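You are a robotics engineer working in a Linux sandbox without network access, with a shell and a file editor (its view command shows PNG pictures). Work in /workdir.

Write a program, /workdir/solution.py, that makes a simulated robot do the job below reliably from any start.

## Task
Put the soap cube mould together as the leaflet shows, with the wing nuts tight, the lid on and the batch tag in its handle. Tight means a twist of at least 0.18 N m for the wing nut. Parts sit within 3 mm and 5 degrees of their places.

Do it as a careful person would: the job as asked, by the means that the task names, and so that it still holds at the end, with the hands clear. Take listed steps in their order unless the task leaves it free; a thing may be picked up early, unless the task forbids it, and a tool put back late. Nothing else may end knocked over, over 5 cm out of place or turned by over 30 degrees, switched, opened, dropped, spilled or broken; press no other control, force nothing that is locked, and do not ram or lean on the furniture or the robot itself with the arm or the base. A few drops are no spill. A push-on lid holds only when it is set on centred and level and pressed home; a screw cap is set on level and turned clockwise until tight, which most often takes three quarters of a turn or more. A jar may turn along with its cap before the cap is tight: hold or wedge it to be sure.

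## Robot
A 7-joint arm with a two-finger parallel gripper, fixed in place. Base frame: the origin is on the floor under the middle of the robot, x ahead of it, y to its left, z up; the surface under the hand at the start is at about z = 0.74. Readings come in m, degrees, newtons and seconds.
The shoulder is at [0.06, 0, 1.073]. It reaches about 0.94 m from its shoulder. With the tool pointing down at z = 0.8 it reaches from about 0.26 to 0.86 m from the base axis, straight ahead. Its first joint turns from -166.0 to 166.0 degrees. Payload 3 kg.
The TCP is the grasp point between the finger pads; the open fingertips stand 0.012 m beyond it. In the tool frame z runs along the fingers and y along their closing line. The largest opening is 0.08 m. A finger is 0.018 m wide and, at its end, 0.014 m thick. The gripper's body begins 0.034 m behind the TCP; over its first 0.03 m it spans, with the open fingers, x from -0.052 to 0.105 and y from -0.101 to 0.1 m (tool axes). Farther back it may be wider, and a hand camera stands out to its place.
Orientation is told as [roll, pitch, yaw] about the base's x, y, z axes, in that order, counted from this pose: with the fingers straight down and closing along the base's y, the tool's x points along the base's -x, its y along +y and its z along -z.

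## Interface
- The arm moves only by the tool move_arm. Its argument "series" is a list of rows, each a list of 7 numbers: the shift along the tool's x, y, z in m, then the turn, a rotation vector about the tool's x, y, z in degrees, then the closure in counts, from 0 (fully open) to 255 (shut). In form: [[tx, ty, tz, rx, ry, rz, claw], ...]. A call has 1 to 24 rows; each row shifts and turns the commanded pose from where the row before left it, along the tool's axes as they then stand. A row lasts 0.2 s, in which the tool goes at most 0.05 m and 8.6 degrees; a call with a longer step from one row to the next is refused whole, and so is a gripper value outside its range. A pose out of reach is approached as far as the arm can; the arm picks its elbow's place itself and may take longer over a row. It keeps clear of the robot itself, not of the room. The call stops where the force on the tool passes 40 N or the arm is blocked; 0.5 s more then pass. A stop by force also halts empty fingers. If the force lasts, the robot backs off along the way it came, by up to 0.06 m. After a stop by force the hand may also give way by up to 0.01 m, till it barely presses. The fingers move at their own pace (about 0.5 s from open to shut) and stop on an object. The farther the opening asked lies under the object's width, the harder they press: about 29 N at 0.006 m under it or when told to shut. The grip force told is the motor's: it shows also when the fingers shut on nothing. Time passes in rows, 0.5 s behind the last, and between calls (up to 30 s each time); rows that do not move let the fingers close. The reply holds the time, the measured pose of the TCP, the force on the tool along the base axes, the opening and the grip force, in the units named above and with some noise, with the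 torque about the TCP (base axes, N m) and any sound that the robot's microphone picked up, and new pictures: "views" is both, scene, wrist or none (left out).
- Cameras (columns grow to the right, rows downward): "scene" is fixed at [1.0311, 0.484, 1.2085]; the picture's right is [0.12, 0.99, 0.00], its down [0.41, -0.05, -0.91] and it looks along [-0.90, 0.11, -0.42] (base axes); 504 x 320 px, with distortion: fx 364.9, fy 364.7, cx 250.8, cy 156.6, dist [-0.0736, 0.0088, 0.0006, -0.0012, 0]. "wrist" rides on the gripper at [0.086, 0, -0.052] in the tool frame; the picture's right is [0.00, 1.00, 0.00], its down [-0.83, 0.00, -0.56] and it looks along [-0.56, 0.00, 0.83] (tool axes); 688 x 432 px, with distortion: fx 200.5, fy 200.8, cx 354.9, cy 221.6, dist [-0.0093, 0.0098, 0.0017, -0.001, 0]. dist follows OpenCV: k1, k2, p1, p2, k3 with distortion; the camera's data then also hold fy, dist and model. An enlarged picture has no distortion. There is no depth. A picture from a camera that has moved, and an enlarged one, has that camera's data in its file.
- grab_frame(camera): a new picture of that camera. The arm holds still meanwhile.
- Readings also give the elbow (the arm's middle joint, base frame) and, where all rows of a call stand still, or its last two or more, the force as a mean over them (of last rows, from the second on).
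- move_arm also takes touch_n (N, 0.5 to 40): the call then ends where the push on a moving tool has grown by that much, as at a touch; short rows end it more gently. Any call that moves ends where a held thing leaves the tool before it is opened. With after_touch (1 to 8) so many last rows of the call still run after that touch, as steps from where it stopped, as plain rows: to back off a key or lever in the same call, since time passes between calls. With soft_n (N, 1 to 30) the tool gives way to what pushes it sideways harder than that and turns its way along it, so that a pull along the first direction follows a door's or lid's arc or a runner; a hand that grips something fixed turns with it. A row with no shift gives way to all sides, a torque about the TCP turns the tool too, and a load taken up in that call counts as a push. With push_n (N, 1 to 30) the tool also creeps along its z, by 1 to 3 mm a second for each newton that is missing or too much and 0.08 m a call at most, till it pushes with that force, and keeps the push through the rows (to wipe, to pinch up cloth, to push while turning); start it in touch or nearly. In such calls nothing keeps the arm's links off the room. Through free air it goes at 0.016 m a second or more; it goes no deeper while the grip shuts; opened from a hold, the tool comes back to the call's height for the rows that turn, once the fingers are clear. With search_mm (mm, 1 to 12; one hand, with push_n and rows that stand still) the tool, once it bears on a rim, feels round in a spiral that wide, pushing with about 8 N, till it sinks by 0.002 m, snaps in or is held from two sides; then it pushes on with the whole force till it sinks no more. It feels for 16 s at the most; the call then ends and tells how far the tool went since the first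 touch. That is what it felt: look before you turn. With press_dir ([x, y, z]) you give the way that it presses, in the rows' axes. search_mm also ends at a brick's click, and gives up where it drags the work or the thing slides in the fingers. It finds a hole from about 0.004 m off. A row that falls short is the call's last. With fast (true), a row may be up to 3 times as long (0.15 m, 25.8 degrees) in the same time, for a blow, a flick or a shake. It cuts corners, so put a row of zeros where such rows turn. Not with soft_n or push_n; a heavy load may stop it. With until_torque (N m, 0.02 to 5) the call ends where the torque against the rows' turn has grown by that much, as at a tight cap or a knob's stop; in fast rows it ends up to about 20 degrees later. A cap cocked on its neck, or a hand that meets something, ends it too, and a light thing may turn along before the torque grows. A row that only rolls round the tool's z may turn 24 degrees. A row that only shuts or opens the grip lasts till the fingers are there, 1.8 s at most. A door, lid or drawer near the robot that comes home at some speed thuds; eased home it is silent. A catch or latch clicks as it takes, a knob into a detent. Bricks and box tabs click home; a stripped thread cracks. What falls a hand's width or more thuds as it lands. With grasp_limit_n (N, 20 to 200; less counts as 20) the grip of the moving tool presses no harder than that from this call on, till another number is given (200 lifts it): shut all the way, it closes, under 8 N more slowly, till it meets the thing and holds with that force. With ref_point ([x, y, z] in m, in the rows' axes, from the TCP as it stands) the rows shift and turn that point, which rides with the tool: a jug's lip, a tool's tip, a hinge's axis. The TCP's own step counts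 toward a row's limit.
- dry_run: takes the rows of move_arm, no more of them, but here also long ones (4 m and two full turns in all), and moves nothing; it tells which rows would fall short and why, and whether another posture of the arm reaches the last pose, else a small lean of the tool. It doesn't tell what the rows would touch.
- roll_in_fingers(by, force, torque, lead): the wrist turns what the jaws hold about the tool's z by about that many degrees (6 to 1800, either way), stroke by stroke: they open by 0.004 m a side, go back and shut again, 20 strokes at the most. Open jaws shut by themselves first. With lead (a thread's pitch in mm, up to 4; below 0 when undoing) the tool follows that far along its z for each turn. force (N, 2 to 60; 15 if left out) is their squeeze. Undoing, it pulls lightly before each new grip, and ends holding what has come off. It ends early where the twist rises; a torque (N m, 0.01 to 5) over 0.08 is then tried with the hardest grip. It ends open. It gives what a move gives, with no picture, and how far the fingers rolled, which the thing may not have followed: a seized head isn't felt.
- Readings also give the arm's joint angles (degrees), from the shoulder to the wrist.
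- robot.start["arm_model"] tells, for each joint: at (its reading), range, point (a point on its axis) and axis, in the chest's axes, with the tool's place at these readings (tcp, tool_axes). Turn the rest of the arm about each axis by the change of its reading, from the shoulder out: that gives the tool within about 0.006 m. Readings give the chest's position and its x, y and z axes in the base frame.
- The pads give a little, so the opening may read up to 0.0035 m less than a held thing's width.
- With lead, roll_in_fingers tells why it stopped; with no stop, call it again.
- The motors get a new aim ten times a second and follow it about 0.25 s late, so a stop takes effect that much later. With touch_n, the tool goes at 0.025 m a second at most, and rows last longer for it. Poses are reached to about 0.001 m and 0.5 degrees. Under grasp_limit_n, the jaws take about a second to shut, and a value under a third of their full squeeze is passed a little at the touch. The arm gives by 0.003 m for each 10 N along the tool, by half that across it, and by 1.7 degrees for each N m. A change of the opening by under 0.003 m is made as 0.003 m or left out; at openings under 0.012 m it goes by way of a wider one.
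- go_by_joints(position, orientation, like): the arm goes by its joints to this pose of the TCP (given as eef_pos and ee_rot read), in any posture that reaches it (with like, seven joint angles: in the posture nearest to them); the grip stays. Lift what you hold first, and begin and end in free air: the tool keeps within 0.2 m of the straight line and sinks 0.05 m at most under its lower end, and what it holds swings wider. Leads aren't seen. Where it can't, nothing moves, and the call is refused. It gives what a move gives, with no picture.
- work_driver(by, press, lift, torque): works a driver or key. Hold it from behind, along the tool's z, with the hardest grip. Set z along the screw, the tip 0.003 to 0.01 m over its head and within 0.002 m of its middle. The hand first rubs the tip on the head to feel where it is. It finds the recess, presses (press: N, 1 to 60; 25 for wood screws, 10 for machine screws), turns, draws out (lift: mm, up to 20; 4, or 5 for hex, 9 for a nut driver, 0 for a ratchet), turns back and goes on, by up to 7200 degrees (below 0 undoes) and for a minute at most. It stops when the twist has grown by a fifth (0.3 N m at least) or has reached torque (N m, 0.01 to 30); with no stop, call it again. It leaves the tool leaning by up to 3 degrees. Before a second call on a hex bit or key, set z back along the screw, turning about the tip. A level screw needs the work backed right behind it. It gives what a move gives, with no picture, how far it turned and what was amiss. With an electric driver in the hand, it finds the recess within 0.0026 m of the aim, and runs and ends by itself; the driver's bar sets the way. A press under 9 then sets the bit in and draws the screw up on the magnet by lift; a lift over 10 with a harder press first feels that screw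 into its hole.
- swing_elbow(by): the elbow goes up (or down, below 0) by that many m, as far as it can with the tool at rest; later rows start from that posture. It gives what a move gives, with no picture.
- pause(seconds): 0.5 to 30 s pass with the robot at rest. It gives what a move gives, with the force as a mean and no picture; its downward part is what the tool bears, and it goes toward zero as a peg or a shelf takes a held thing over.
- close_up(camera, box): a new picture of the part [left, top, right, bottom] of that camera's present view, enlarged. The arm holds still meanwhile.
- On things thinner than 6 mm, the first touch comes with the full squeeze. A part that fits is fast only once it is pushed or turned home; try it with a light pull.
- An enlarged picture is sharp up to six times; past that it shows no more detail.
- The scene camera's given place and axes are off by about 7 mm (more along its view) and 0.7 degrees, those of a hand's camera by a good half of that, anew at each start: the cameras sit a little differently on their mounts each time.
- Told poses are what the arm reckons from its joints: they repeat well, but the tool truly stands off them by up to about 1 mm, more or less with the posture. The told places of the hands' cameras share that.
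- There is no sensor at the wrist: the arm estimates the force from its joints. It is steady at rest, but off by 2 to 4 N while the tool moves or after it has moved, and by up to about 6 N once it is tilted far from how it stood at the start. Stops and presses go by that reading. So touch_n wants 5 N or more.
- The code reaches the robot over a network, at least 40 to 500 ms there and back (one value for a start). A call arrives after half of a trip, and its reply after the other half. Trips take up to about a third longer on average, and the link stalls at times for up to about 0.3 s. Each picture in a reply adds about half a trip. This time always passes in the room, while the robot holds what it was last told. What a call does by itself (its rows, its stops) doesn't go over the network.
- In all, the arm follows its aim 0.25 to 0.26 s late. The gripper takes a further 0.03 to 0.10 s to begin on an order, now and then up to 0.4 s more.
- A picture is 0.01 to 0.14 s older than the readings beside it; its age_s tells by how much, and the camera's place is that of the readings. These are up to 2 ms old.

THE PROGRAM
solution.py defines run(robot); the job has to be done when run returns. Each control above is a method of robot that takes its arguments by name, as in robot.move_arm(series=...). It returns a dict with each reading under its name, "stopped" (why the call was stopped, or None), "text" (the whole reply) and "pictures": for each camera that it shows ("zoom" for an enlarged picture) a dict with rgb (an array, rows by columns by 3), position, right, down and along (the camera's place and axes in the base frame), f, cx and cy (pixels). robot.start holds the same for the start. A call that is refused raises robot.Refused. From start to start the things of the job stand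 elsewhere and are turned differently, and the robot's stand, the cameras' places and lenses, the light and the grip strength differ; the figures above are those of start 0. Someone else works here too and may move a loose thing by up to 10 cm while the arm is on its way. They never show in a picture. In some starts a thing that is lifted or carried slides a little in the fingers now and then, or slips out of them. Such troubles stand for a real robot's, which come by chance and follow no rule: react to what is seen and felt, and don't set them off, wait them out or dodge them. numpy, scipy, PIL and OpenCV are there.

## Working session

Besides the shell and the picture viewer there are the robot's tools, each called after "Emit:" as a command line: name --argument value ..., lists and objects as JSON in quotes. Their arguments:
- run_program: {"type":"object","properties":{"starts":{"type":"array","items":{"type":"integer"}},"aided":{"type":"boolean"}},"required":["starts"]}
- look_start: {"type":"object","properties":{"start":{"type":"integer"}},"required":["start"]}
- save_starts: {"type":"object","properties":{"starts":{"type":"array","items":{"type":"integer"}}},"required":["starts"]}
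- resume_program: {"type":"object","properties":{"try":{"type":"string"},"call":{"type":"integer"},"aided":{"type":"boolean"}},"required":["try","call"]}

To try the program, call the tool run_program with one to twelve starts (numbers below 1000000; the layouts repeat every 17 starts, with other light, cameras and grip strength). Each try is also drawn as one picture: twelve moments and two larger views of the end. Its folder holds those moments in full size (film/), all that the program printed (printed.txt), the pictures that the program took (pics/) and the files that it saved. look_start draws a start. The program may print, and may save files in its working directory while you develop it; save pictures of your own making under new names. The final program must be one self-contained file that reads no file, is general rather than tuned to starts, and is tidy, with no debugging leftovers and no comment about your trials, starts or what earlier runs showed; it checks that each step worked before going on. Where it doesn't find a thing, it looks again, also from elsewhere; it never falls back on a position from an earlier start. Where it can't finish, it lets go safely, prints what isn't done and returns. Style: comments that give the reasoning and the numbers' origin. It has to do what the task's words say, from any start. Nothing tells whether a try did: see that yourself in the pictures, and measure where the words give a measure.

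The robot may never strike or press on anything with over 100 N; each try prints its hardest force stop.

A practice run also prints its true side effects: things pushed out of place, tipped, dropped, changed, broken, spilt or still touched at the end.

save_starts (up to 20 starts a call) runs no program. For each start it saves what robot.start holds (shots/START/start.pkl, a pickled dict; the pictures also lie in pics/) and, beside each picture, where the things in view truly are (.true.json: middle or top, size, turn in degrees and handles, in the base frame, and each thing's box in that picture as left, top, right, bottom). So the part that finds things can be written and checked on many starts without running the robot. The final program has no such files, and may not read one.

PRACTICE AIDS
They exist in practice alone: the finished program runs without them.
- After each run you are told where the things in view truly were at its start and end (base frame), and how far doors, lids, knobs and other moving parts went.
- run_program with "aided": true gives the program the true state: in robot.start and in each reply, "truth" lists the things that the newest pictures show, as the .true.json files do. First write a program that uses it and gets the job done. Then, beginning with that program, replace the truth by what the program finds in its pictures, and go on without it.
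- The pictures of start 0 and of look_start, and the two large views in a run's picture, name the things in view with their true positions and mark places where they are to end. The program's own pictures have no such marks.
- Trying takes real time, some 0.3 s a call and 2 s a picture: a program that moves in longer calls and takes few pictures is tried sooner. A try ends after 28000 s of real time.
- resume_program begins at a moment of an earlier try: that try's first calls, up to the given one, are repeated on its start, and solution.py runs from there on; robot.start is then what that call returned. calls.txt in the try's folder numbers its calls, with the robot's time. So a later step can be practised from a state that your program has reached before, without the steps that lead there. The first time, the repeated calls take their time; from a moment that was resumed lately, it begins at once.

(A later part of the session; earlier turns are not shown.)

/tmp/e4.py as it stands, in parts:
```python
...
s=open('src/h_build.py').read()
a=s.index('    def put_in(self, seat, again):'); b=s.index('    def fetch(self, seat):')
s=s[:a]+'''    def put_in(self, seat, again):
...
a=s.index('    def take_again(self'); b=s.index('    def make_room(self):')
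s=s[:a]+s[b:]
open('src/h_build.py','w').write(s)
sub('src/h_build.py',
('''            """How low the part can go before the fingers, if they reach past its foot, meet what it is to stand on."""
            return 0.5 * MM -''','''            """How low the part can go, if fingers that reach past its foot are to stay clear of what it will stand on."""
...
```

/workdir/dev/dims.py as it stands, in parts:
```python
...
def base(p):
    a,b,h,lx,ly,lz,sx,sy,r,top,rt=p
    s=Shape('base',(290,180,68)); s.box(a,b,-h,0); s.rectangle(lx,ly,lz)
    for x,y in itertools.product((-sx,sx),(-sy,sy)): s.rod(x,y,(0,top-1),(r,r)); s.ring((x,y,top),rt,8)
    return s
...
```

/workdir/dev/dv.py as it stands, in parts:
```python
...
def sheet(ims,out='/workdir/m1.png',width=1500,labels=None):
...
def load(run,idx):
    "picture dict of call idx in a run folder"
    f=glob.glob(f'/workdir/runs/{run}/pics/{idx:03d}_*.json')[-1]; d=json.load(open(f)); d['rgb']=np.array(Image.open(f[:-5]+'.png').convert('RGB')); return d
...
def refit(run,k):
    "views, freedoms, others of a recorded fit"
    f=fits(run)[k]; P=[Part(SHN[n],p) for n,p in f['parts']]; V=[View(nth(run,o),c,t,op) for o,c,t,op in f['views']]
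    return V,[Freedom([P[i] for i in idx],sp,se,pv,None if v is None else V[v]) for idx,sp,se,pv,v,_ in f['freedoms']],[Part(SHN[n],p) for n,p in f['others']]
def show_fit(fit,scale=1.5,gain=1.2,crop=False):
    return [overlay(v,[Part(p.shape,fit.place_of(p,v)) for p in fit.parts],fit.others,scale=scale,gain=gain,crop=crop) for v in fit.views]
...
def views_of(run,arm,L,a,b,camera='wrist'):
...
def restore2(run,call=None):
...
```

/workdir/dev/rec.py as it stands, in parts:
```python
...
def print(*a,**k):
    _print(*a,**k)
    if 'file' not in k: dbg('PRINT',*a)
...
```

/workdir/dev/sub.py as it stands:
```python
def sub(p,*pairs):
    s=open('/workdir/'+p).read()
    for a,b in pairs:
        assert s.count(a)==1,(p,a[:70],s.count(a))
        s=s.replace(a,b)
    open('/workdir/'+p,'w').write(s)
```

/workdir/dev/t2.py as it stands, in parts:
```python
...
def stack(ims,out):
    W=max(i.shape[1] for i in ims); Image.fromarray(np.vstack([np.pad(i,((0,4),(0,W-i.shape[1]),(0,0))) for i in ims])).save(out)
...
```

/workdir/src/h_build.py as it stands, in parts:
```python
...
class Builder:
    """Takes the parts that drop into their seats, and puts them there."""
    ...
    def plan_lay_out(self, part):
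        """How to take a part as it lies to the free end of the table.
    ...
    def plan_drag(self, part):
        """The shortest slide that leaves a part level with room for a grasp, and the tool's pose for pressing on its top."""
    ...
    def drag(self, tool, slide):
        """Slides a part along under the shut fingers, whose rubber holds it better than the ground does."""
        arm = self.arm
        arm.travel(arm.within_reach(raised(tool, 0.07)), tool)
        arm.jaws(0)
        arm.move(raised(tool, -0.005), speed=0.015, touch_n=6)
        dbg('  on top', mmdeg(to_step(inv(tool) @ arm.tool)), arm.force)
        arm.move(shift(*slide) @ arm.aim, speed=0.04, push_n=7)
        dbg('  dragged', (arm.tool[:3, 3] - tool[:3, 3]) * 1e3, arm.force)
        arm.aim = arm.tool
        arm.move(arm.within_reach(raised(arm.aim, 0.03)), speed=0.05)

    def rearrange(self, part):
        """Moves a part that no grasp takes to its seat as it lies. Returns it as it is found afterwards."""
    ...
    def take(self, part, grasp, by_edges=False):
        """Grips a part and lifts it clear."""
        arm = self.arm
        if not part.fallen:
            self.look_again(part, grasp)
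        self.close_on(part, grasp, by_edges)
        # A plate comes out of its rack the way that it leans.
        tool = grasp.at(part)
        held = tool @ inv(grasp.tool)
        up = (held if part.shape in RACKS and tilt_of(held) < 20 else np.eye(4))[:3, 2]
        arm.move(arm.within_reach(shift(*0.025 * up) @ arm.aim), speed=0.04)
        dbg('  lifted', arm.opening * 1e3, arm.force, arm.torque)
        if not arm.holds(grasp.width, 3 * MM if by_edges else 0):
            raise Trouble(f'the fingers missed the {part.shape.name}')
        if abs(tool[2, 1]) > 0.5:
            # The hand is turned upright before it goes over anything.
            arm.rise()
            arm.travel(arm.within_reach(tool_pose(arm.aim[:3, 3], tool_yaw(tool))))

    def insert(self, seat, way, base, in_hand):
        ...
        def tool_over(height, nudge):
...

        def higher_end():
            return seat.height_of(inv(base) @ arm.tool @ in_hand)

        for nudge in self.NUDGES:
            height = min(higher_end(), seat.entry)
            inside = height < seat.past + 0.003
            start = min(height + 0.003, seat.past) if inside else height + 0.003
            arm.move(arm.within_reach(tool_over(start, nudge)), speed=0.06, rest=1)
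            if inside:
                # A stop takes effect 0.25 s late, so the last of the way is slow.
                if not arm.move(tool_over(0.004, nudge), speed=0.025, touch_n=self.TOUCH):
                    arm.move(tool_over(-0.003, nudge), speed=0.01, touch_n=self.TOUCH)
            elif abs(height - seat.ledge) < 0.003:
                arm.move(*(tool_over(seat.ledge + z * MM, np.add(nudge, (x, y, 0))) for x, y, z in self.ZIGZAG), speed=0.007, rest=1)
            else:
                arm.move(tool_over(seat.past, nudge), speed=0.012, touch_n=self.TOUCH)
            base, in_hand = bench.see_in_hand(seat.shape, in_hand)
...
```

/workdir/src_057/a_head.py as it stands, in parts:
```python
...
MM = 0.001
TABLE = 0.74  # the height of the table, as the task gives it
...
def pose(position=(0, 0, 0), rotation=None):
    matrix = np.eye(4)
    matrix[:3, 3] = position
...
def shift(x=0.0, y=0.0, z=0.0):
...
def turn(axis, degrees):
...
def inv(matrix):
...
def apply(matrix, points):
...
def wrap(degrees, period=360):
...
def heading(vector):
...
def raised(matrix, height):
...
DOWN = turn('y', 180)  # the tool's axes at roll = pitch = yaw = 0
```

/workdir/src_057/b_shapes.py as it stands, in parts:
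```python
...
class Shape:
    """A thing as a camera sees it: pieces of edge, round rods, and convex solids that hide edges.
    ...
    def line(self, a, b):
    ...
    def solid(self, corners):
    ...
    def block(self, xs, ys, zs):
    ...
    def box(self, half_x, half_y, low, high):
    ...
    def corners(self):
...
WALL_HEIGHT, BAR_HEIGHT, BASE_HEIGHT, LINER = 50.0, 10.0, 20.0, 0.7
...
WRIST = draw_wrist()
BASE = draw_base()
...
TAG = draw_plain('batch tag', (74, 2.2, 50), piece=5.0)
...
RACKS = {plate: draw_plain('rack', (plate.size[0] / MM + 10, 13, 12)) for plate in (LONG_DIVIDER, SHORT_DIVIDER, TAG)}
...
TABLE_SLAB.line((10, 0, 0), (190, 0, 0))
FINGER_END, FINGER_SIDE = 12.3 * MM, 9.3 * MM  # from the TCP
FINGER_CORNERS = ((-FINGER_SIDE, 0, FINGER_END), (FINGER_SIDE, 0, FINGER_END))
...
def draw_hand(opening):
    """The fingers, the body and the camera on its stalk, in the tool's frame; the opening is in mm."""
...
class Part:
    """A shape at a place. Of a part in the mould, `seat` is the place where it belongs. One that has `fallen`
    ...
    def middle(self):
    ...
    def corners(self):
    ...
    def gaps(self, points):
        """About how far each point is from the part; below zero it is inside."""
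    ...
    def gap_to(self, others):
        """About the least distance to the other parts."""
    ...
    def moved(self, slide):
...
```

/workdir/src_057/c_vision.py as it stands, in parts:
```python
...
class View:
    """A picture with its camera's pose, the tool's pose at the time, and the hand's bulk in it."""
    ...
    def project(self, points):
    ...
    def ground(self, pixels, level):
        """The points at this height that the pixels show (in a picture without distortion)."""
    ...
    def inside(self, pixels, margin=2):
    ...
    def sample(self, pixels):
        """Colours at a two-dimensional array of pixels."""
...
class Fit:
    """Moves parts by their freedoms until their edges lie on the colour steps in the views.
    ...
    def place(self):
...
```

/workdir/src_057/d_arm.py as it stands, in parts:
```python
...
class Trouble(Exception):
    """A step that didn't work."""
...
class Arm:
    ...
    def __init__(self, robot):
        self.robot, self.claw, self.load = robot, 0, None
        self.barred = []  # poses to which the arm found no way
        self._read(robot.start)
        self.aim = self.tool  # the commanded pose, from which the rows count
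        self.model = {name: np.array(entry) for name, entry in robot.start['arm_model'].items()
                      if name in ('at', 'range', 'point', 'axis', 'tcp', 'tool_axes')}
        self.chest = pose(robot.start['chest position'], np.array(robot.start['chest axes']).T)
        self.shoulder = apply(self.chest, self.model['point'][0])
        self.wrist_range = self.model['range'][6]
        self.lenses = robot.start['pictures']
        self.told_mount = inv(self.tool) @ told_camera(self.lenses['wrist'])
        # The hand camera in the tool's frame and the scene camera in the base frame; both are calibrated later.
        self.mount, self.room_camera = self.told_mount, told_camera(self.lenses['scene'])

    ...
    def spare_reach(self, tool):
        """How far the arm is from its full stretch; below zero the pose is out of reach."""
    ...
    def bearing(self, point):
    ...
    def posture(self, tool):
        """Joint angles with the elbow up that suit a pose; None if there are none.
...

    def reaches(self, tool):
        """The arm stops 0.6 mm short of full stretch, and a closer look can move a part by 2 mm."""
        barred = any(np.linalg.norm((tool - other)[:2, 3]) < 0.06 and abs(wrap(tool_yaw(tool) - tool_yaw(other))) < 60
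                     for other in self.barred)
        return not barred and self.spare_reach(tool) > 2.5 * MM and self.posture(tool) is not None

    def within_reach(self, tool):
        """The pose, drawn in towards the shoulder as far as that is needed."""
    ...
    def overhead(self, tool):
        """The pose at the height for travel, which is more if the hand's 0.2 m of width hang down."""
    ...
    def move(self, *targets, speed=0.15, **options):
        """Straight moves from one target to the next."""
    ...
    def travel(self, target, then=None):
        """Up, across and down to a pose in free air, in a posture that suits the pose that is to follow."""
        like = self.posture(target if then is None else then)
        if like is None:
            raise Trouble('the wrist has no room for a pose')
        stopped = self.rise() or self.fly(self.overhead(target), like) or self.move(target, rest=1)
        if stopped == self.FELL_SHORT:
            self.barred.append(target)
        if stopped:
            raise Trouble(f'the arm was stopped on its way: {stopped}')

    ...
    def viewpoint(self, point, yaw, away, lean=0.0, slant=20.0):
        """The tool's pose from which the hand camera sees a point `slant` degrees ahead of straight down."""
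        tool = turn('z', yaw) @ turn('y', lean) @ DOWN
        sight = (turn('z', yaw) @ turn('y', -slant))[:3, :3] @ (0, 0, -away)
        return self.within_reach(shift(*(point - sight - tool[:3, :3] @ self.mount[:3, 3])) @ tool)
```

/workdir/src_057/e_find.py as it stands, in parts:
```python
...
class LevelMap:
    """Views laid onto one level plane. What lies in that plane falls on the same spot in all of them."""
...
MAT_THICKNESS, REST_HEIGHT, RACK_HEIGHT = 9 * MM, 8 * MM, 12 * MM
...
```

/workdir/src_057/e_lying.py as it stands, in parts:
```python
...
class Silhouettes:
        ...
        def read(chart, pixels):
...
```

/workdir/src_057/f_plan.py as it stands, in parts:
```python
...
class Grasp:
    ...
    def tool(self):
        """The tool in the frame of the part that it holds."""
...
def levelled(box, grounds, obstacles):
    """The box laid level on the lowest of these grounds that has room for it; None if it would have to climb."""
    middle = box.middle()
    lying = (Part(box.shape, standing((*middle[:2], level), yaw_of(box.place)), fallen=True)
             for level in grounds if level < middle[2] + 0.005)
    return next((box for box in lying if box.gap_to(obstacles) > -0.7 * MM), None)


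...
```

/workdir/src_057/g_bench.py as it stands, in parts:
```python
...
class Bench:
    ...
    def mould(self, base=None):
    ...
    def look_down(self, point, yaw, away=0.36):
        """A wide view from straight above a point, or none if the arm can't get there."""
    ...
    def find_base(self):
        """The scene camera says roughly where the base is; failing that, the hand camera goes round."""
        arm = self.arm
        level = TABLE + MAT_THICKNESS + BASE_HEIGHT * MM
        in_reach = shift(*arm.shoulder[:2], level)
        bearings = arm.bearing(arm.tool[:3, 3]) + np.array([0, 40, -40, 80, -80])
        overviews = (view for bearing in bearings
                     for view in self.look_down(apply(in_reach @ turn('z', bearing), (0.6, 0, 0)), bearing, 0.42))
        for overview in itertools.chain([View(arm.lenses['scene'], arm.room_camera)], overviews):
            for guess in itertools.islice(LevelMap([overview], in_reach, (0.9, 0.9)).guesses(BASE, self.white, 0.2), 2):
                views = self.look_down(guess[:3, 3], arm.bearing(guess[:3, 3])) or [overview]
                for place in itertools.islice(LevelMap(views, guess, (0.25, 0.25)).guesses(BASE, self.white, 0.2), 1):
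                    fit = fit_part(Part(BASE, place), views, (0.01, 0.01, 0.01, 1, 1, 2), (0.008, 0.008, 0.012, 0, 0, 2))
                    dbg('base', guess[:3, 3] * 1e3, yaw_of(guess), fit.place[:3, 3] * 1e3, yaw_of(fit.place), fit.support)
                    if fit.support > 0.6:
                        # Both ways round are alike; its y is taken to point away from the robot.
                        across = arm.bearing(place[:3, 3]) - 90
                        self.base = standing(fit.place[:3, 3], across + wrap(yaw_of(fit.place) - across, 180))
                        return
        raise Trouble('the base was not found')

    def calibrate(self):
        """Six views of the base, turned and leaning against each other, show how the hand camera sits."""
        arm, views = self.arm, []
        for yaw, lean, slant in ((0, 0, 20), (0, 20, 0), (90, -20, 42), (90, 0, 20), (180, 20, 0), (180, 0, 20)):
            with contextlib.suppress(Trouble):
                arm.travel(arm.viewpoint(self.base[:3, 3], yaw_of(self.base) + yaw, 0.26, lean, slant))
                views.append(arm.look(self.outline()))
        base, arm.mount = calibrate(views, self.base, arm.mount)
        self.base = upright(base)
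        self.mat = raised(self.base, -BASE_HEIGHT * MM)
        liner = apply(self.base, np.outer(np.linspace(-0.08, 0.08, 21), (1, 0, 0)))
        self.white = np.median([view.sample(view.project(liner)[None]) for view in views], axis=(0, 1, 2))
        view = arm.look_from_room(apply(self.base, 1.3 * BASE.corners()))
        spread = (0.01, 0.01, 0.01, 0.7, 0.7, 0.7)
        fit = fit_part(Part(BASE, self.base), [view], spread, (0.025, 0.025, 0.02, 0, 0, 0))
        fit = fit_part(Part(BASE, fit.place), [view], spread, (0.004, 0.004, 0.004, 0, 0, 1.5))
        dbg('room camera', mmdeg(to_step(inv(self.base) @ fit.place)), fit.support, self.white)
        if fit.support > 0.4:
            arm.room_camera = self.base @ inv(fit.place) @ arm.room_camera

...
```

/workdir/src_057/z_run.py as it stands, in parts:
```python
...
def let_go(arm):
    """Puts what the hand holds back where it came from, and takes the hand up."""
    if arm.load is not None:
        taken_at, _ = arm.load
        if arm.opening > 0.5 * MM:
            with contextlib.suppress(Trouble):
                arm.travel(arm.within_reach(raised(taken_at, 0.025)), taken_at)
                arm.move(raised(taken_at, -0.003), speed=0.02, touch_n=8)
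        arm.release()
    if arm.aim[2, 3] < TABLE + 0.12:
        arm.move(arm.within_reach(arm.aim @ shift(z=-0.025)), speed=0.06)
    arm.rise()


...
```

View /workdir/m1.png

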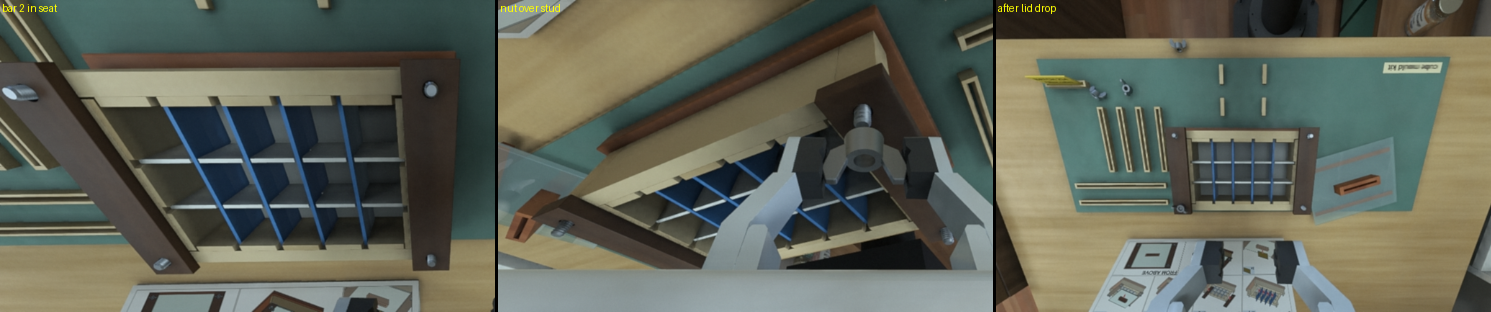

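```bash
cd /workdir && cat > /tmp/e1.py <<'E'
exec(open('/workdir/dev/sub.py').read())
sub('src/b_shapes.py',
("""FINGER_END, FINGER_SIDE = 12.3""","""# What stands taller than the kit, from the mat under the base's middle: shelves at the table's left end, other
# furniture beyond its right one, and behind the base the leaflet, which leans back by 30 degrees.
SURROUNDINGS = Shape('surroundings', (0, 0, 0))
SURROUNDINGS.block((-2000, -640), (-2000, 2000), (-1000, 2000))
SURROUNDINGS.block((700, 2000), (-2000, 2000), (-1000, 2000))
SURROUNDINGS.solid([(x, y, z) for x in (-220, 260) for y, z in ((175, -9), (333, 265), (450, -9))])
FINGER_END, FINGER_SIDE = 12.3"""))
sub('src/d_arm.py',
("""        self.barred = []  # poses to which the arm found no way
""","""        self.barred = []  # poses to which the arm found no way
        self.surroundings = None  # known once the base is
"""),
("""    def reaches(self, tool):
""","""    def has_room(self, tool):
        bulk = np.r_[draw_hand(round(self.WIDEST / MM)).points[::3], WRIST.points + (0, 0, -0.06)]
        return self.surroundings is None or self.surroundings.gaps(apply(tool, bulk)).min() > 0

    def reaches(self, tool):
"""),
("return not barred and self.spare_reach(tool) > 2.5 * MM and self.posture(tool) is not None",
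 "return not barred and self.spare_reach(tool) > 2.5 * MM and self.has_room(tool) and self.posture(tool) is not None"),
("""        if like is None:
            raise Trouble('the wrist has no room for a pose')
""","""        if like is None or not self.has_room(target):
            raise Trouble('the hand has no room for a pose')
"""),
("""        \"\"\"The tool's pose from which the hand camera sees a point `slant` degrees ahead of straight down.\"\"\"
""","""        \"\"\"The tool's pose from which the hand camera sees a point `slant` degrees ahead of straight down.

        Where the hand has no room, it is up to 0.2 m nearer to the robot; the camera's view is wide enough for that.
        \"\"\"
"""),
("""        return self.within_reach(shift(*(point - sight - tool[:3, :3] @ self.mount[:3, 3])) @ tool)
""","""        tool = self.within_reach(shift(*(point - sight - tool[:3, :3] @ self.mount[:3, 3])) @ tool)
        outward = turn('z', self.bearing(tool[:3, 3]))[:3, 0]
        return next(filter(self.has_room, (shift(*-back * outward) @ tool for back in np.linspace(0, 0.2, 21))), tool)
"""))
sub('src/g_bench.py',
("""        \"\"\"The scene camera says roughly where the base is; failing that, the hand camera goes round.\"\"\"
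        arm = self.arm
        level = TABLE + MAT_THICKNESS + BASE_HEIGHT * MM
        in_reach = shift(*arm.shoulder[:2], level)
        bearings = arm.bearing(arm.tool[:3, 3]) + np.array([0, 40, -40, 80, -80])
        overviews = (view for bearing in bearings
                     for view in self.look_down(apply(in_reach @ turn('z', bearing), (0.6, 0, 0)), bearing, 0.42))
        for overview in itertools.chain([View(arm.lenses['scene'], arm.room_camera)], overviews):
            for guess in itertools.islice(LevelMap([overview], in_reach, (0.9, 0.9)).guesses(BASE, self.white, 0.2), 2):
""","""        \"\"\"The scene camera says roughly where the base is; failing that, the hand camera looks where that one aims.\"\"\"
        arm = self.arm
        level = TABLE + MAT_THICKNESS + BASE_HEIGHT * MM
        in_reach, scene = shift(*arm.shoulder[:2], level), View(arm.lenses['scene'], arm.room_camera)
        aim = arm.bearing(scene.ground(scene.centre, level))
        overviews = (view for bearing in (aim, aim - 20, aim - 40)
                     for view in self.look_down(apply(in_reach @ turn('z', bearing), (0.6, 0, 0)), bearing, 0.42))
        for overview in itertools.chain([scene], overviews):
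            # The shelves begin some 30 degrees to the left of the scene camera's aim.
            guesses = (guess for guess in LevelMap([overview], in_reach, (0.9, 0.9)).guesses(BASE, self.white, 0.2)
                       if -60 < wrap(arm.bearing(guess[:3, 3]) - aim) < 12)
            for guess in itertools.islice(guesses, 2):
"""),
("""        self.mat = raised(self.base, -BASE_HEIGHT * MM)
""","""        self.mat = raised(self.base, -BASE_HEIGHT * MM)
        arm.surroundings = Part(SURROUNDINGS, self.mat)
"""))
sub('src/f_plan.py',
("""    \"\"\"The box laid level on the lowest of these grounds that has room for it; None if it would have to climb.\"\"\"
""","""    \"\"\"The box laid level on the lowest of these grounds to which it can sink; None if it would have to climb.\"\"\"
"""),
("""             for level in grounds if level < middle[2] + 0.005)
    return next((box for box in lying if box.gap_to(obstacles) > -0.7 * MM), None)
""","""             for level in sorted(grounds, reverse=True) if level < middle[2] + 0.005)
    return [None, *itertools.takewhile(lambda box: box.gap_to(obstacles) > -0.7 * MM, lying)][-1]
"""))
sub('src/h_build.py',
("""        arm.move(arm.within_reach(raised(arm.aim, 0.03)), speed=0.05)

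    def rearrange""","""        arm.move(arm.within_reach(arm.aim @ shift(z=-0.04)), touch_n=self.TOUCH)

    def rearrange"""),
("""        # A plate comes out of its rack the way that it leans.
""","""        if part.fallen and any(part.moved((0, 0, z)).gap_to(self.bench.mould()) < -2 * MM for z in np.arange(0.015, 0.06, 0.004)):
            # It lies partly under a bar, and is first drawn out.
            outward = turn('z', heading(part.middle() - self.bench.base[:3, 3]))[:3, 0]
            arm.move(arm.within_reach(shift(*0.04 * outward) @ raised(arm.aim, 0.003)), touch_n=self.TOUCH)
        # A plate comes out of its rack the way that it leans.
"""),
("""            arm.move(arm.within_reach(tool_over(start, nudge)), speed=0.06, rest=1)
""","""            arm.move(arm.within_reach(tool_over(start, nudge)), speed=0.06, touch_n=2 * self.TOUCH, rest=1)
"""))
sub('src/z_run.py',
("""                arm.travel(arm.within_reach(raised(taken_at, 0.025)), taken_at)
                arm.move(raised(taken_at, -0.003), speed=0.02, touch_n=8)
""","""                arm.travel(arm.overhead(taken_at), taken_at)
                if not arm.move(arm.within_reach(raised(taken_at, 0.025)), touch_n=15):
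                    arm.move(raised(taken_at, -0.003), speed=0.02, touch_n=8)
"""))
E
python3 /tmp/e1.py; sed -n 1,75p src/e_find.py
```

```text
# ------------------------------------------------------------------------------ finding the things

# The colours of faces that point up, against the white of the base's liner, as the logarithms of
# red / green, blue / green and green. Light and shade change the first two by about 0.04 only.
TONES = {BASE: (0.42, -0.29, -0.73), LONG_WALL: (0.1, -0.19, -0.06), SHORT_WALL: (0.1, -0.19, -0.06),
         LONG_DIVIDER: (0, 0, 0), SHORT_DIVIDER: (-0.36, 0.34, -0.5), BAR: (0.19, -0.08, -1.0),
         LID: (0.44, -0.27, -0.9), TAG: (0.1, -0.6, -0.04)}
# The height of each part's top face, and a line along it that has the part's colour: (half length, y), all in mm.
TOP_FACES = {BASE: (0, 100, 75), LONG_WALL: (50, 110, 0), SHORT_WALL: (50, 60, 0), LONG_DIVIDER: (44, 100, 0),
             SHORT_DIVIDER: (44, 60, 0), BAR: (10, 55, 0), LID: (LID_HEIGHT, 42, 6), TAG: (50, 34, 0)}


def likeness(colours, tone, white, tolerance, shade=0.5):
    """How like a tone each colour is, 0 to 1."""
    red, green, blue = np.moveaxis(np.log((np.array(colours) + 2) / white), -1, 0)
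    misfit = ((red - green - tone[0]) ** 2 + (blue - green - tone[1]) ** 2) / tolerance ** 2 + ((green - tone[2]) / shade) ** 2
    return np.exp(-0.5 * misfit)


class LevelMap:
    """Views laid onto one level plane. What lies in that plane falls on the same spot in all of them."""
    PITCH = 2 * MM

    def __init__(self, views, frame, half_size):
        if not views:
            raise Trouble('the arm got to no place to look from')
        self.corner = frame @ shift(*np.negative(half_size))
        x, y = np.meshgrid(*(np.arange(-half, half, self.PITCH) for half in half_size))
        self.points = apply(frame, np.stack([x, y, 0 * x], axis=-1))
        self.colours, weights, edges = [], [], []
        for view in views:
            pixels = view.project(self.points)
            colours = view.sample(pixels)
            # The sixth power leaves each spot to the two or three views that are nearest to it.
            weights.append(view.shows(pixels) / np.sum((self.points - view.eye) ** 2, axis=-1) ** 3)
            # An edge is kept as its doubled direction, which is the same for dark to light and light to dark.
            down, across = np.gradient(colours, axis=(0, 1))
            doubled = np.sum((across + 1j * down) ** 2, axis=-1) / (np.linalg.norm(colours, axis=-1) + 40) ** 2
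            edges.append(doubled / (np.abs(doubled) + 0.04 ** 2))
            self.colours.append(colours)
        self.weights = np.array(weights) / (np.sum(weights, axis=0) + 1e-9)
        self.edges = np.sum(self.weights * edges, axis=0)

    def likeness(self, tone, white, tolerance=0.1):
        return np.sum(self.weights * likeness(self.colours, tone, white, tolerance), axis=0).astype(np.float32)

    def largest_patch(self, chart):
        patches, _ = ndimage.label(ndimage.uniform_filter(chart, 5) > 0.4)
        if not patches.any():
            raise Trouble('the table was not seen')
        return self.points[patches == 1 + np.argmax(np.bincount(patches.ravel())[1:])]

    def outside(self, chart):
        """How far each spot lies outside the outline of the largest patch of a colour."""
        outline = ConvexHull(self.largest_patch(chart)[:, :2]).equations
        return np.max(self.points[..., :2] @ outline[:, :2].T + outline[:, 2], axis=-1)

    def mean_over(self, chart, points, values):
        """For each spot: the mean of the chart at these points around it, each times its value."""
        cells = np.rint(points[:, 1::-1] / self.PITCH).astype(int)
        half = np.abs(cells).max(axis=0)
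        kernel = np.zeros(2 * half + 1, np.float32)
        np.add.at(kernel, tuple((cells + half).T), values / len(cells))
        return cv2.filter2D(chart, -1, kernel, borderType=cv2.BORDER_CONSTANT)

    def guesses(self, shape, white, tolerance=0.1):
        """Places for a part whose top face lies in this plane, the likeliest first."""
        level, half_length, y = np.array(TOP_FACES[shape]) * MM
        on_top = (np.abs(shape.points[:, 2] - level) < MM) & (shape.reaches[:, 2] == 0)
        outline, along = shape.points[on_top], shape.reaches[on_top]
        # An edge's colour step lies across it, hence the minus.
        facing = -np.cos(2 * np.arctan2(along[:, 1], along[:, 0]))
        inside = np.array(list(itertools.product(np.linspace(-half_length, half_length, 15), (-y, y), [0])))
```

```bash
cd /workdir && cat > /tmp/e1.py <<'E'
exec(open('/workdir/dev/sub.py').read())
sub('src/d_arm.py',
("""        bulk = np.r_[draw_hand(round(self.WIDEST / MM)).points[::3], WRIST.points + (0, 0, -0.06)]
        return self.surroundings is None or self.surroundings.gaps(apply(tool, bulk)).min() > 0
""","""        \"\"\"Whether the open hand keeps off the surroundings, and the wrist, which stands up to 0.15 m off the last axis.\"\"\"
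        hand, wrist = draw_hand(round(self.WIDEST / MM)).points[::3], [(0, 0, -self.HAND_LENGTH)]
        return all(part.gaps(apply(tool, hand)).min() > 0 and part.gaps(apply(tool, wrist)).min() > 0.15 for part in self.surroundings)
"""),("self.surroundings = None  #","self.surroundings = []  #"))
sub('src/g_bench.py',("arm.surroundings = Part(SURROUNDINGS, self.mat)","arm.surroundings = [Part(SURROUNDINGS, self.mat)]"))
E
python3 /tmp/e1.py; cat > dev/t64.py <<'E'
exec(open('/workdir/dev/dv.py').read())
hand=draw_hand(80).points[::3]; out=[]
for d in sorted(glob.glob('/workdir/runs/05[4679]_*')):
    L=pickle.load(open(d+'/rec.pkl','rb')); S=pickle.load(open(d+'/states.pkl','rb')); s=pickle.loads(S[min(S)]); mat=raised(s['base'],-.02); R=Part(SURROUNDINGS,mat)
    p=L[0][2]['pictures']['scene']; a=np.array(p['along']); e=np.array(p['position']); q=e+a*(0.769-e[2])/a[2]
    rel=heading(mat[:3,3]-(.06,0,0))-heading(q-(.06,0,0)); g=[]
    for i,(n,k,r) in enumerate(L):
        if 'eef_pos' in r and i>30:
            t=pose(r['eef_pos'], Rotation.from_euler('xyz', r['ee_rot'], degrees=True).as_matrix()) @ DOWN
            g.append((min(R.gaps(apply(t,hand)).min(),R.gaps(apply(t,[(0,0,-.207)])).min()-.15),i,apply(inv(mat),t[:3,3])))
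    m=min(g,key=lambda x:x[0]); out.append(rel)
    if m[0]<.03: print(os.path.basename(d),round(m[0]*1e3),m[1],(m[2]*1e3).round())
print(len(out),min(out),max(out))
E
python3 dev/t64.py
```

```text
057_start111 -7 811 [405. -52.  21.]
057_start114 24 1001 [ 480. -246.  224.]
059_start0 -9 294 [ 559. -233.    3.]
059_start11 16 1450 [ 487. -238.  231.]
059_start13 6 315 [ 544. -290.  221.]
059_start4 -22 997 [ 529. -196.  236.]
059_start7 -63 2480 [-552. -200.  214.]
059_start9 -6 946 [ 524. -194.  227.]
36 -36.69483744539596 5.377583640632054
```

```bash
cd /workdir && cat > dev/t65.py <<'E'
exec(open('/workdir/dev/dv.py').read())
ims=[]
for run in ('059_start9','059_start4','059_start13'):
    arm,bench,L=restore2(run,200); V=[]; best=None
    for i,(n,k,r) in enumerate(L[:600]):
        if n=='close_up' and k['camera']=='wrist' and k['box'][2]-k['box'][0]>500:
            x=apply(inv(bench.mat),r['eef_pos'])[0] if 'eef_pos' in r else apply(inv(bench.mat),r['pictures']['zoom']['position'])[0]
            if best is None or x>best[0]: best=(x,i)
    v=views_of(run,arm,L,best[1],best[1])[0]; im=np.ascontiguousarray(np.clip(v.rgb,0,255).astype(np.uint8))
    for x in (.6,.7,.8,.9):
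        q=v.project(apply(bench.mat,np.linspace((x,-.35,-.009),(x,.1,-.009),12))); cv2.polylines(im,[q.round().astype(np.int32)],False,(255,0,0),1)
    ims.append(cv2.resize(im,None,fx=.72,fy=.72))
sheet(ims)
E
python3 dev/t65.py
```

```text
(no output)
```

View /workdir/m1.png

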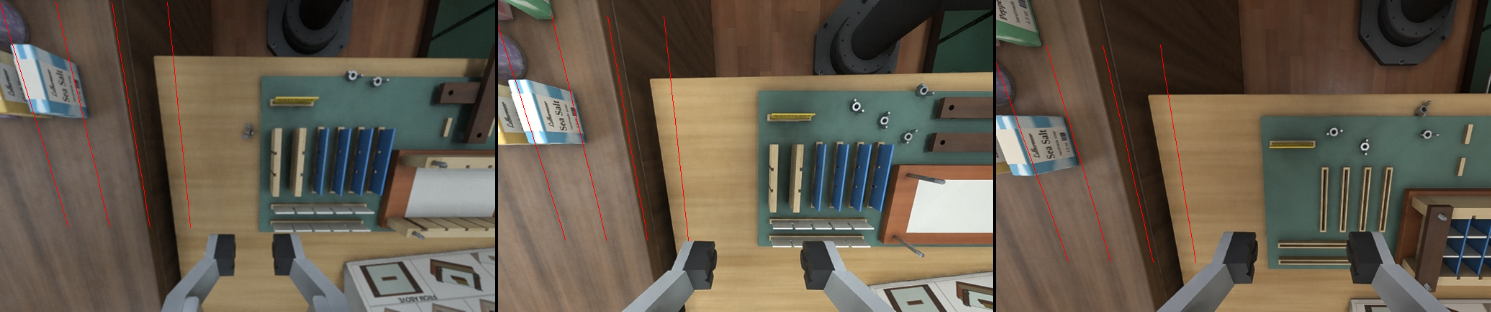

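```bash
cd /workdir && cat > dev/t65.py <<'E'
exec(open('/workdir/dev/dv.py').read())
ims=[]
for run in ('059_start9',):
    arm,bench,L=restore2(run,200); W=[]
    for i,(n,k,r) in enumerate(L[:900]):
        if n=='close_up' and k['camera']=='wrist' and k['box'][2]-k['box'][0]>500:
            W.append((apply(inv(bench.mat),r['pictures']['zoom']['position']),i))
    W.sort(key=lambda w:-w[0][0]); used=[]
    for e,i in W:
        if e[0]<.2 or any(abs(e[0]-u)<.04 for u in used): continue
        used.append(e[0]); v=views_of(run,arm,L,i,i)[0]
        x,y=np.meshgrid(np.arange(.5,1.2,.001),np.arange(.0,-.45,-.002)); P=apply(bench.mat,np.stack([x,y,0*x-.009],-1)); px=v.project(P)
        im=np.ascontiguousarray(np.clip(v.sample(px)*1.5*v.inside(px)[...,None],0,255).astype(np.uint8))
        for q in range(0,700,50): cv2.line(im,(q,0),(q,10),(255,0,0)); cv2.putText(im,str(q+500),(q,22),0,.35,(255,255,0))
        print(i,(e*1e3).round()); ims.append(im)
sheet(ims[:4],width=1420)
E
python3 dev/t65.py
```

```text
704 [ 451. -109.  357.]
638 [361. -68. 358.]
701 [ 272. -108.  357.]
```

View /workdir/m1.png

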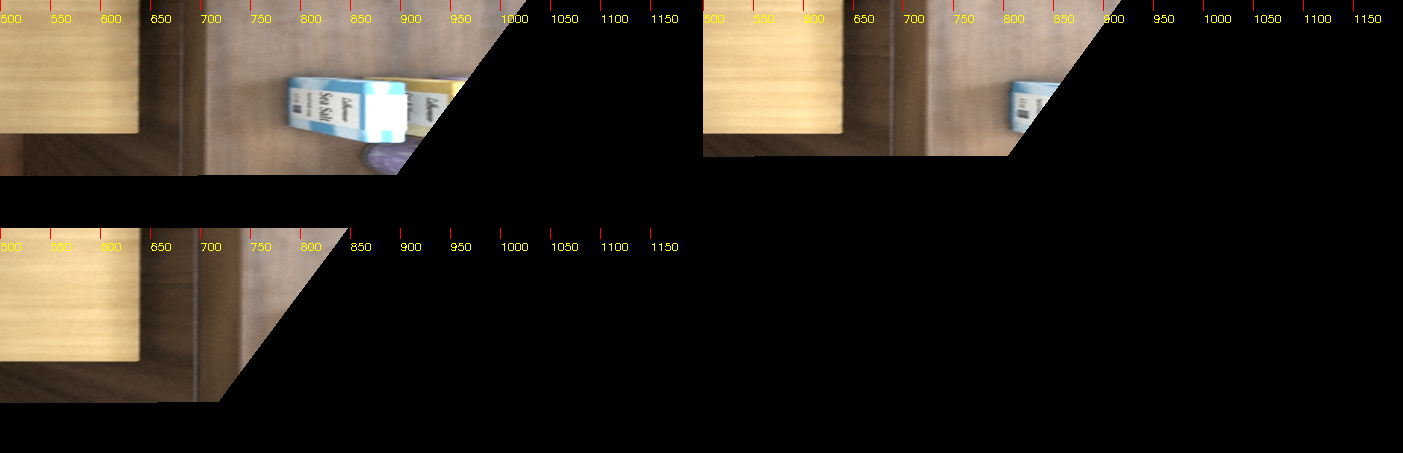

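```bash
cd /workdir && cat > /tmp/e1.py <<'E'
exec(open('/workdir/dev/sub.py').read())
sub('src/b_shapes.py',
("""shelves at the table's left end, other
# furniture beyond its right one, and behind""","""shelves at the table's left end, a
# counter with goods at its right one, and behind"""),
("""SURROUNDINGS.block((700, 2000), (-2000, 2000), (-1000, 2000))
""","""SURROUNDINGS.block((660, 2000), (-2000, 2000), (-1000, 55))
SURROUNDINGS.block((725, 2000), (-2000, 2000), (-1000, 2000))
"""))
sub('src/g_bench.py',("(aim, aim - 20, aim - 40)","(aim - 10, aim - 35, aim)"),
("""            # The shelves begin some 30 degrees to the left of the scene camera's aim.
""","""            # That camera aims at the base or a little to its left; farther left are the shelves.
"""),("-60 < wrap(arm.bearing(guess[:3, 3]) - aim) < 12","-70 < wrap(arm.bearing(guess[:3, 3]) - aim) < 20"))
E
python3 /tmp/e1.py; python3 dev/t64.py; grep -n "def find_mat_and_table" -A32 src/e_find.py; grep -h "lay out" runs/05[0-9]*/dbg.txt | awk '{print $5,$6,$9,$11}' | sort | uniq -c; grep -H "lay out long wall" runs/0[45]*/dbg.txt | cut -c1-150
```

```text
057_start111 -47 811 [405. -52.  21.]
057_start114 5 1011 [ 505. -287.   -7.]
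059_start0 -46 316 [ 542. -310.   -7.]
059_start11 10 945 [ 500. -232.    4.]
059_start13 8 304 [ 501. -264.    3.]
059_start4 3 997 [ 529. -196.  236.]
059_start7 -63 2480 [-552. -200.  214.]
059_start9 11 935 [ 499. -231.    3.]
36 -36.69483744539596 5.377583640632054
124:def find_mat_and_table(views, floor, half_size, white):
125-    """The mat, which lies in this floor (a pose), and the table, from its front edge at the mat's right-hand end."""
126-    chart = LevelMap(views, floor, half_size)
127-    patch = apply(inv(floor), chart.largest_patch(chart.likeness(MAT, white, 0.07)))
128-    yaw = min(np.arange(-15, 15, 0.2), key=lambda yaw: np.prod(np.ptp(apply(turn('z', -yaw), patch)[:, :2], axis=0)))
129-    frame, patch = floor @ standing((0, 0, -MAT_THICKNESS), yaw), apply(turn('z', -yaw), patch)
130-    low, high = patch.min(axis=0), patch.max(axis=0)
131-    mat = Part(draw_plain('mat', np.r_[(high - low)[:2], MAT_THICKNESS] / MM, 25), frame @ shift(*(low + high)[:2] / 2))
132-    # The mat lies about 40 mm from the edge.
133-    table = Part(TABLE_SLAB, frame @ shift(high[0], low[1] - 0.04))
134-    edge = Freedom([table], (0, 0.03, 0, 0, 0, 2), (0, 0.035, 0, 0, 0, 3), table.place @ shift(0.1))
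135-    fit = Fit(nearest_views(views, edge.pivot, 1), [edge])
136-    dbg('  mat', low[:2] * 1e3, high[:2] * 1e3, yaw, 'table edge', mmdeg(edge.step)[[1, 5]], fit.support)
137-    return mat, Part(TABLE_SLAB, fit.place)
138-
139-
140-class Ground:
141-    """What a round of views shows of the table: its heights, the bare spots of the mat, and where nuts may be."""
142-
143-    def __init__(self, views, floor, half_size, white, known):
144-        chart = LevelMap(views, floor, half_size)
145-        mat, table = (chart.likeness(tone, white, 0.07) for tone in (MAT, TABLE_TOP))
146-        ground = np.maximum(mat, table)
147-        # What isn't the colour of the ground there is taken for a rack, except along the blurred rims.
148-        off_table, off_mat = chart.outside(ground), chart.outside(mat)
149-        covered = (ndimage.median_filter(np.where(off_mat < -0.008, mat, ground), 5) < 0.3) & (off_table < -0.008)
150-        heights = np.select([off_table > 0.003, covered, off_mat > 0.003], [-1, RACK_HEIGHT, -MAT_THICKNESS])
151-        self.chart, self.heights = chart, ndimage.maximum_filter(heights, 7)
152-        # A bare spot has 20 mm of mat all round; its room is how far the nearest higher thing is.
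153-        bare, room = (ndimage.distance_transform_edt(level)[::8, ::8] * chart.PITCH for level in (self.heights == 0, self.heights <= 0))
154-        self.bare, self.room = chart.points[::8, ::8][bare > 0.02], room[bare > 0.02]
155-        # A nut is a small grey patch with mat or table all round it, rather than part of a large thing.
156-        ring = np.array([turn('z', angle)[:3, 0] * 0.026 for angle in range(0, 360, 10)])
      4 batch tag True True
      4 long divider True True
      8 short divider True True
      1 short wall False True
      6 short wall True True
```

```bash
cd /workdir && cat > /tmp/e1.py <<'E'
exec(open('/workdir/dev/sub.py').read())
sub('src/b_shapes.py',("SURROUNDINGS.block((-2000, -640)","SURROUNDINGS.block((-2000, -600)"),
("""# What stands taller than the kit, from the mat under the base's middle: shelves at the table's left end, a
# counter with goods at its right one, and behind the base the leaflet, which leans back by 30 degrees.
""","""# What stands taller than the kit, from the mat under the base's middle: shelves at the table's left end (with 40 mm
# for the hand to swing), a counter with goods at its right one, and the leaflet, which leans back by 30 degrees.
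"""))
sub('src/d_arm.py',("Whether the open hand keeps off the surroundings, and the wrist, which stands up to 0.15 m off the last axis.","Whether the open hand keeps off the surroundings, and the wrist too, whose offset is on the robot's side."),(".min() > 0.15 for part",".min() > 0.09 for part"))
E
python3 /tmp/e1.py; sed -i 's/min()-.15)/min()-.09)/' dev/t64.py; python3 dev/t64.py; grep -H "measured long wall" runs/*/dbg.txt | cut -c6-150 | awk '/fallen True/' | head -30; grep -H "long wall.*looking again" runs/*/printed.txt | cut -c6-120 | head -20
```

```text
057_start111 13 811 [405. -52.  21.]
059_start0 -4 294 [ 559. -233.    3.]
059_start7 -57 2495 [-552. -213.  309.]
36 -36.69483744539596 5.377583640632054
052_start1/dbg.txt:[129|121]   measured long wall near [110.02 521.09 793.54] at [110.18 521.47 793.2 ] tilt 9.36 yaw -128.36 fallen True 0.88
052_start12/dbg.txt:[98|106]   measured long wall near [-150.1   420.57  774.33] at [-81.06 378.09 746.27] tilt 102.18 yaw 179.61 fallen True 0.4
052_start12/dbg.txt:[108|154]   measured long wall near [102.38 623.64 783.83] at [103.56 620.38 794.61] tilt 0.16 yaw -0.73 fallen True 0.87
052_start12/dbg.txt:[155|232]   measured long wall near [-150.19  420.61  774.15] at [-82.49 377.75 746.33] tilt 98.6 yaw 179.76 fallen True 0.43
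052_start12/dbg.txt:[165|280]   measured long wall near [208.17 707.74 769.59] at [209.07 708.75 741.43] tilt 77.81 yaw 0.11 fallen True 0.39
052_start12/dbg.txt:[175|328]   measured long wall near [216.41 620.45 769.53] at [215.24 707.26 769.47] tilt 109.86 yaw 0.08 fallen True 0.53
052_start12/dbg.txt:[204|394]   measured long wall near [-150.11  420.53  774.13] at [-75.32 377.31 744.63] tilt 82.15 yaw -0.03 fallen True 0.44
052_start12/dbg.txt:[214|442]   measured long wall near [208.14 708.23 769.77] at [218.36 705.41 755.28] tilt 85.66 yaw 0.58 fallen True 0.4
052_start12/dbg.txt:[224|490]   measured long wall near [216.41 620.45 769.53] at [215.18 707.27 769.32] tilt 70.43 yaw 179.98 fallen True 0.54
052_start12/dbg.txt:[390|668]   measured long wall near [212.14 706.08 774.12] at [215.1  705.89 752.58] tilt 82.07 yaw 0.93 fallen True 0.35
052_start12/dbg.txt:[400|716]   measured long wall near [216.76 621.14 769.53] at [215.65 707.69 768.97] tilt 109.99 yaw 0.09 fallen True 0.51
052_start12/dbg.txt:[429|782]   measured long wall near [-151.01  420.53  774.27] at [-45.25 377.29 731.63] tilt 98.86 yaw -0.04 fallen True 0.49
052_start12/dbg.txt:[439|830]   measured long wall near [223.48 707.8  770.71] at [224.23 707.3  747.28] tilt 97.75 yaw 179.86 fallen True 0.34
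052_start12/dbg.txt:[449|878]   measured long wall near [216.76 621.14 769.53] at [215.78 707.92 769.21] tilt 110.35 yaw 0.1 fallen True 0.53
052_start2/dbg.txt:[99|106]   measured long wall near [-142.06  580.65  774.55] at [ -7.59 684.82 779.75] tilt 57.88 yaw 178.32 fallen True 0.52
052_start2/dbg.txt:[109|154]   measured long wall near [ -3.21 681.77 790.87] at [ -5.38 681.22 792.44] tilt 3.19 yaw -0.75 fallen True 0.83
052_start3/dbg.txt:[100|106]   measured long wall near [-209.52  469.16  773.8 ] at [-144.43  426.97  732.42] tilt 100.04 yaw 0.04 fallen True 0.
052_start3/dbg.txt:[110|154]   measured long wall near [ 39.42 703.6  795.03] at [ 39.46 703.69 794.34] tilt 0.02 yaw 0.21 fallen True 0.87
030_start36/printed.txt:the long wall would not go in; looking again
030_start36/printed.txt:the long wall would not go in; looking again
030_start36/printed.txt:the long wall would not go in; looking again
030_start36/printed.txt:the long wall would not go in; looking again
052_start12/printed.txt:the long wall is not seen in the hand; looking again
052_start12/printed.txt:the long wall would not go in; looking again
054_start97/printed.txt:the fingers missed the long wall; looking again
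059_start0/printed.txt:injected long wall; looking again
059_start4/printed.txt:injected long wall; looking again
```

```bash
cd /workdir && cat > dev/t66.py <<'E'
exec(open('/workdir/dev/dv.py').read())
seen=set()
for d in sorted(glob.glob('/workdir/runs/05[467]_*')):
    s=int(d.split('start')[1])%17
    if s in seen: continue
    seen.add(s); run=os.path.basename(d); arm,bench,L=restore2(run,120)
    T=inv(bench.table.place); m=bench.fixtures[0]
    tag=[p for p in bench.fixtures if p.shape is RACKS[TAG]][0]
    print(s,'table',(apply(inv(bench.mat),bench.table.place[:3,3])*1e3).round()[:2],'mat front',(apply(T,m.corners())[:,1].min()*1e3).round(),'tag rack',(apply(T,tag.corners())[:,:2].max(0)*1e3).round(),(apply(T,tag.corners())[:,:2].min(0)*1e3).round())
E
python3 dev/t66.py; grep -v "  mould \[" runs/059_start2/dbg.txt | tail -12 | cut -c1-170
```

```text
15 table [ 426. -279.] mat front 51.0 tag rack [-14. 106.] [-98.  93.]
16 table [ 430. -269.] mat front 40.0 tag rack [-18.  94.] [-102.   81.]
0 table [ 428. -268.] mat front 40.0 tag rack [-16.  94.] [-100.   81.]
1 table [ 429. -270.] mat front 42.0 tag rack [-16.  97.] [-100.   83.]
2 table [ 426. -261.] mat front 32.0 tag rack [-12.  89.] [-96.  73.]
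3 table [ 426. -267.] mat front 39.0 tag rack [-12.  96.] [-96.  81.]
4 table [ 428. -256.] mat front 28.0 tag rack [-14.  84.] [-98.  69.]
5 table [ 426. -274.] mat front 32.0 tag rack [-16. 101.] [-100.   86.]
6 table [ 428. -269.] mat front 40.0 tag rack [-15.  95.] [-99.  82.]
12 table [ 429. -269.] mat front 39.0 tag rack [-17.  94.] [-101.   81.]
13 table [ 426. -269.] mat front 39.0 tag rack [-14.  96.] [-98.  83.]
14 table [ 428. -269.] mat front 39.0 tag rack [-16.  95.] [-100.   82.]
9 table [ 428. -266.] mat front 35.0 tag rack [-16.  92.] [-100.   79.]
7 table [ 426. -260.] mat front 33.0 tag rack [-14.  92.] [-99.  75.]
8 table [ 426. -256.] mat front 28.0 tag rack [-15.  83.] [-99.  69.]
10 table [ 426. -272.] mat front 42.0 tag rack [-14.  99.] [-98.  85.]
11 table [ 426. -266.] mat front 32.0 tag rack [-15.  92.] [-99.  79.]
[1326|1278]   mat [-0.94  0.78  0.    0.    0.   -0.04]
[1326|1298]   measured batch tag near [530.8  515.46 773.82] at [545.76 480.32 750.67] tilt 90.43 yaw 178.71 fallen True 0.92
[1326|1298] survey 5 views, missing ['wing nut']
[1326|1298] PRINT the hand finds no room at the batch tag; looking again
[1329|1305]   mould again [ 0.15  0.16  1.57  0.18 -0.02  0.05] [np.float64(0.56), np.float64(0.18), np.float64(0.19), np.float64(0.19), np.float64(0.15), np.float64(0.16
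[1333|1307]   in seat [1.06 0.97 8.25 1.07 3.18 0.71] 0.38
[1351|1308]   mat [ 1.08 -0.47  0.    0.    0.    0.06]
[1361|1310]   mat [-1.25  0.51  0.    0.    0.   -0.11]
[1361|1328]   measured batch tag near [543.25 515.38 773.74] at [545.76 480.32 750.66] tilt 90.4 yaw 178.7 fallen True 0.94
[1361|1328] survey 6 views, missing ['wing nut']
[1361|1328] PRINT GAVE UP batch tag the hand finds no room at the batch tag
[1361|1328] PRINT real s 3613 cpu 997
```

```bash
cd /workdir && cat > dev/t67.py <<'E'
exec(open('/workdir/dev/dv.py').read())
run='059_start2'; arm,bench,L=restore2(run); B=Builder(arm,bench)
V,F,O=refit(run,1298); fit=Fit(V,F,O); part=Part(TAG,fit.place,fallen=True); bench.loose=[p for p in bench.loose if p.shape is not TAG]
print((apply(inv(bench.table.place),part.corners())*1e3).round()[:,:].T)
print(B.plan_lay_out(part)); t0=time.time(); print(B.plan_drag(part),time.time()-t0)
sheet(show_fit(fit,scale=.7))
E
python3 dev/t67.py
```

```text
[[-21. -22. -21. -22. -95. -96. -95. -96.]
 [ 54.   4.  54.   4.  55.   5.  55.   5.]
 [ 12.  12.  10.   9.  12.  12.  10.  10.]]
None
None 6.910822629928589
```

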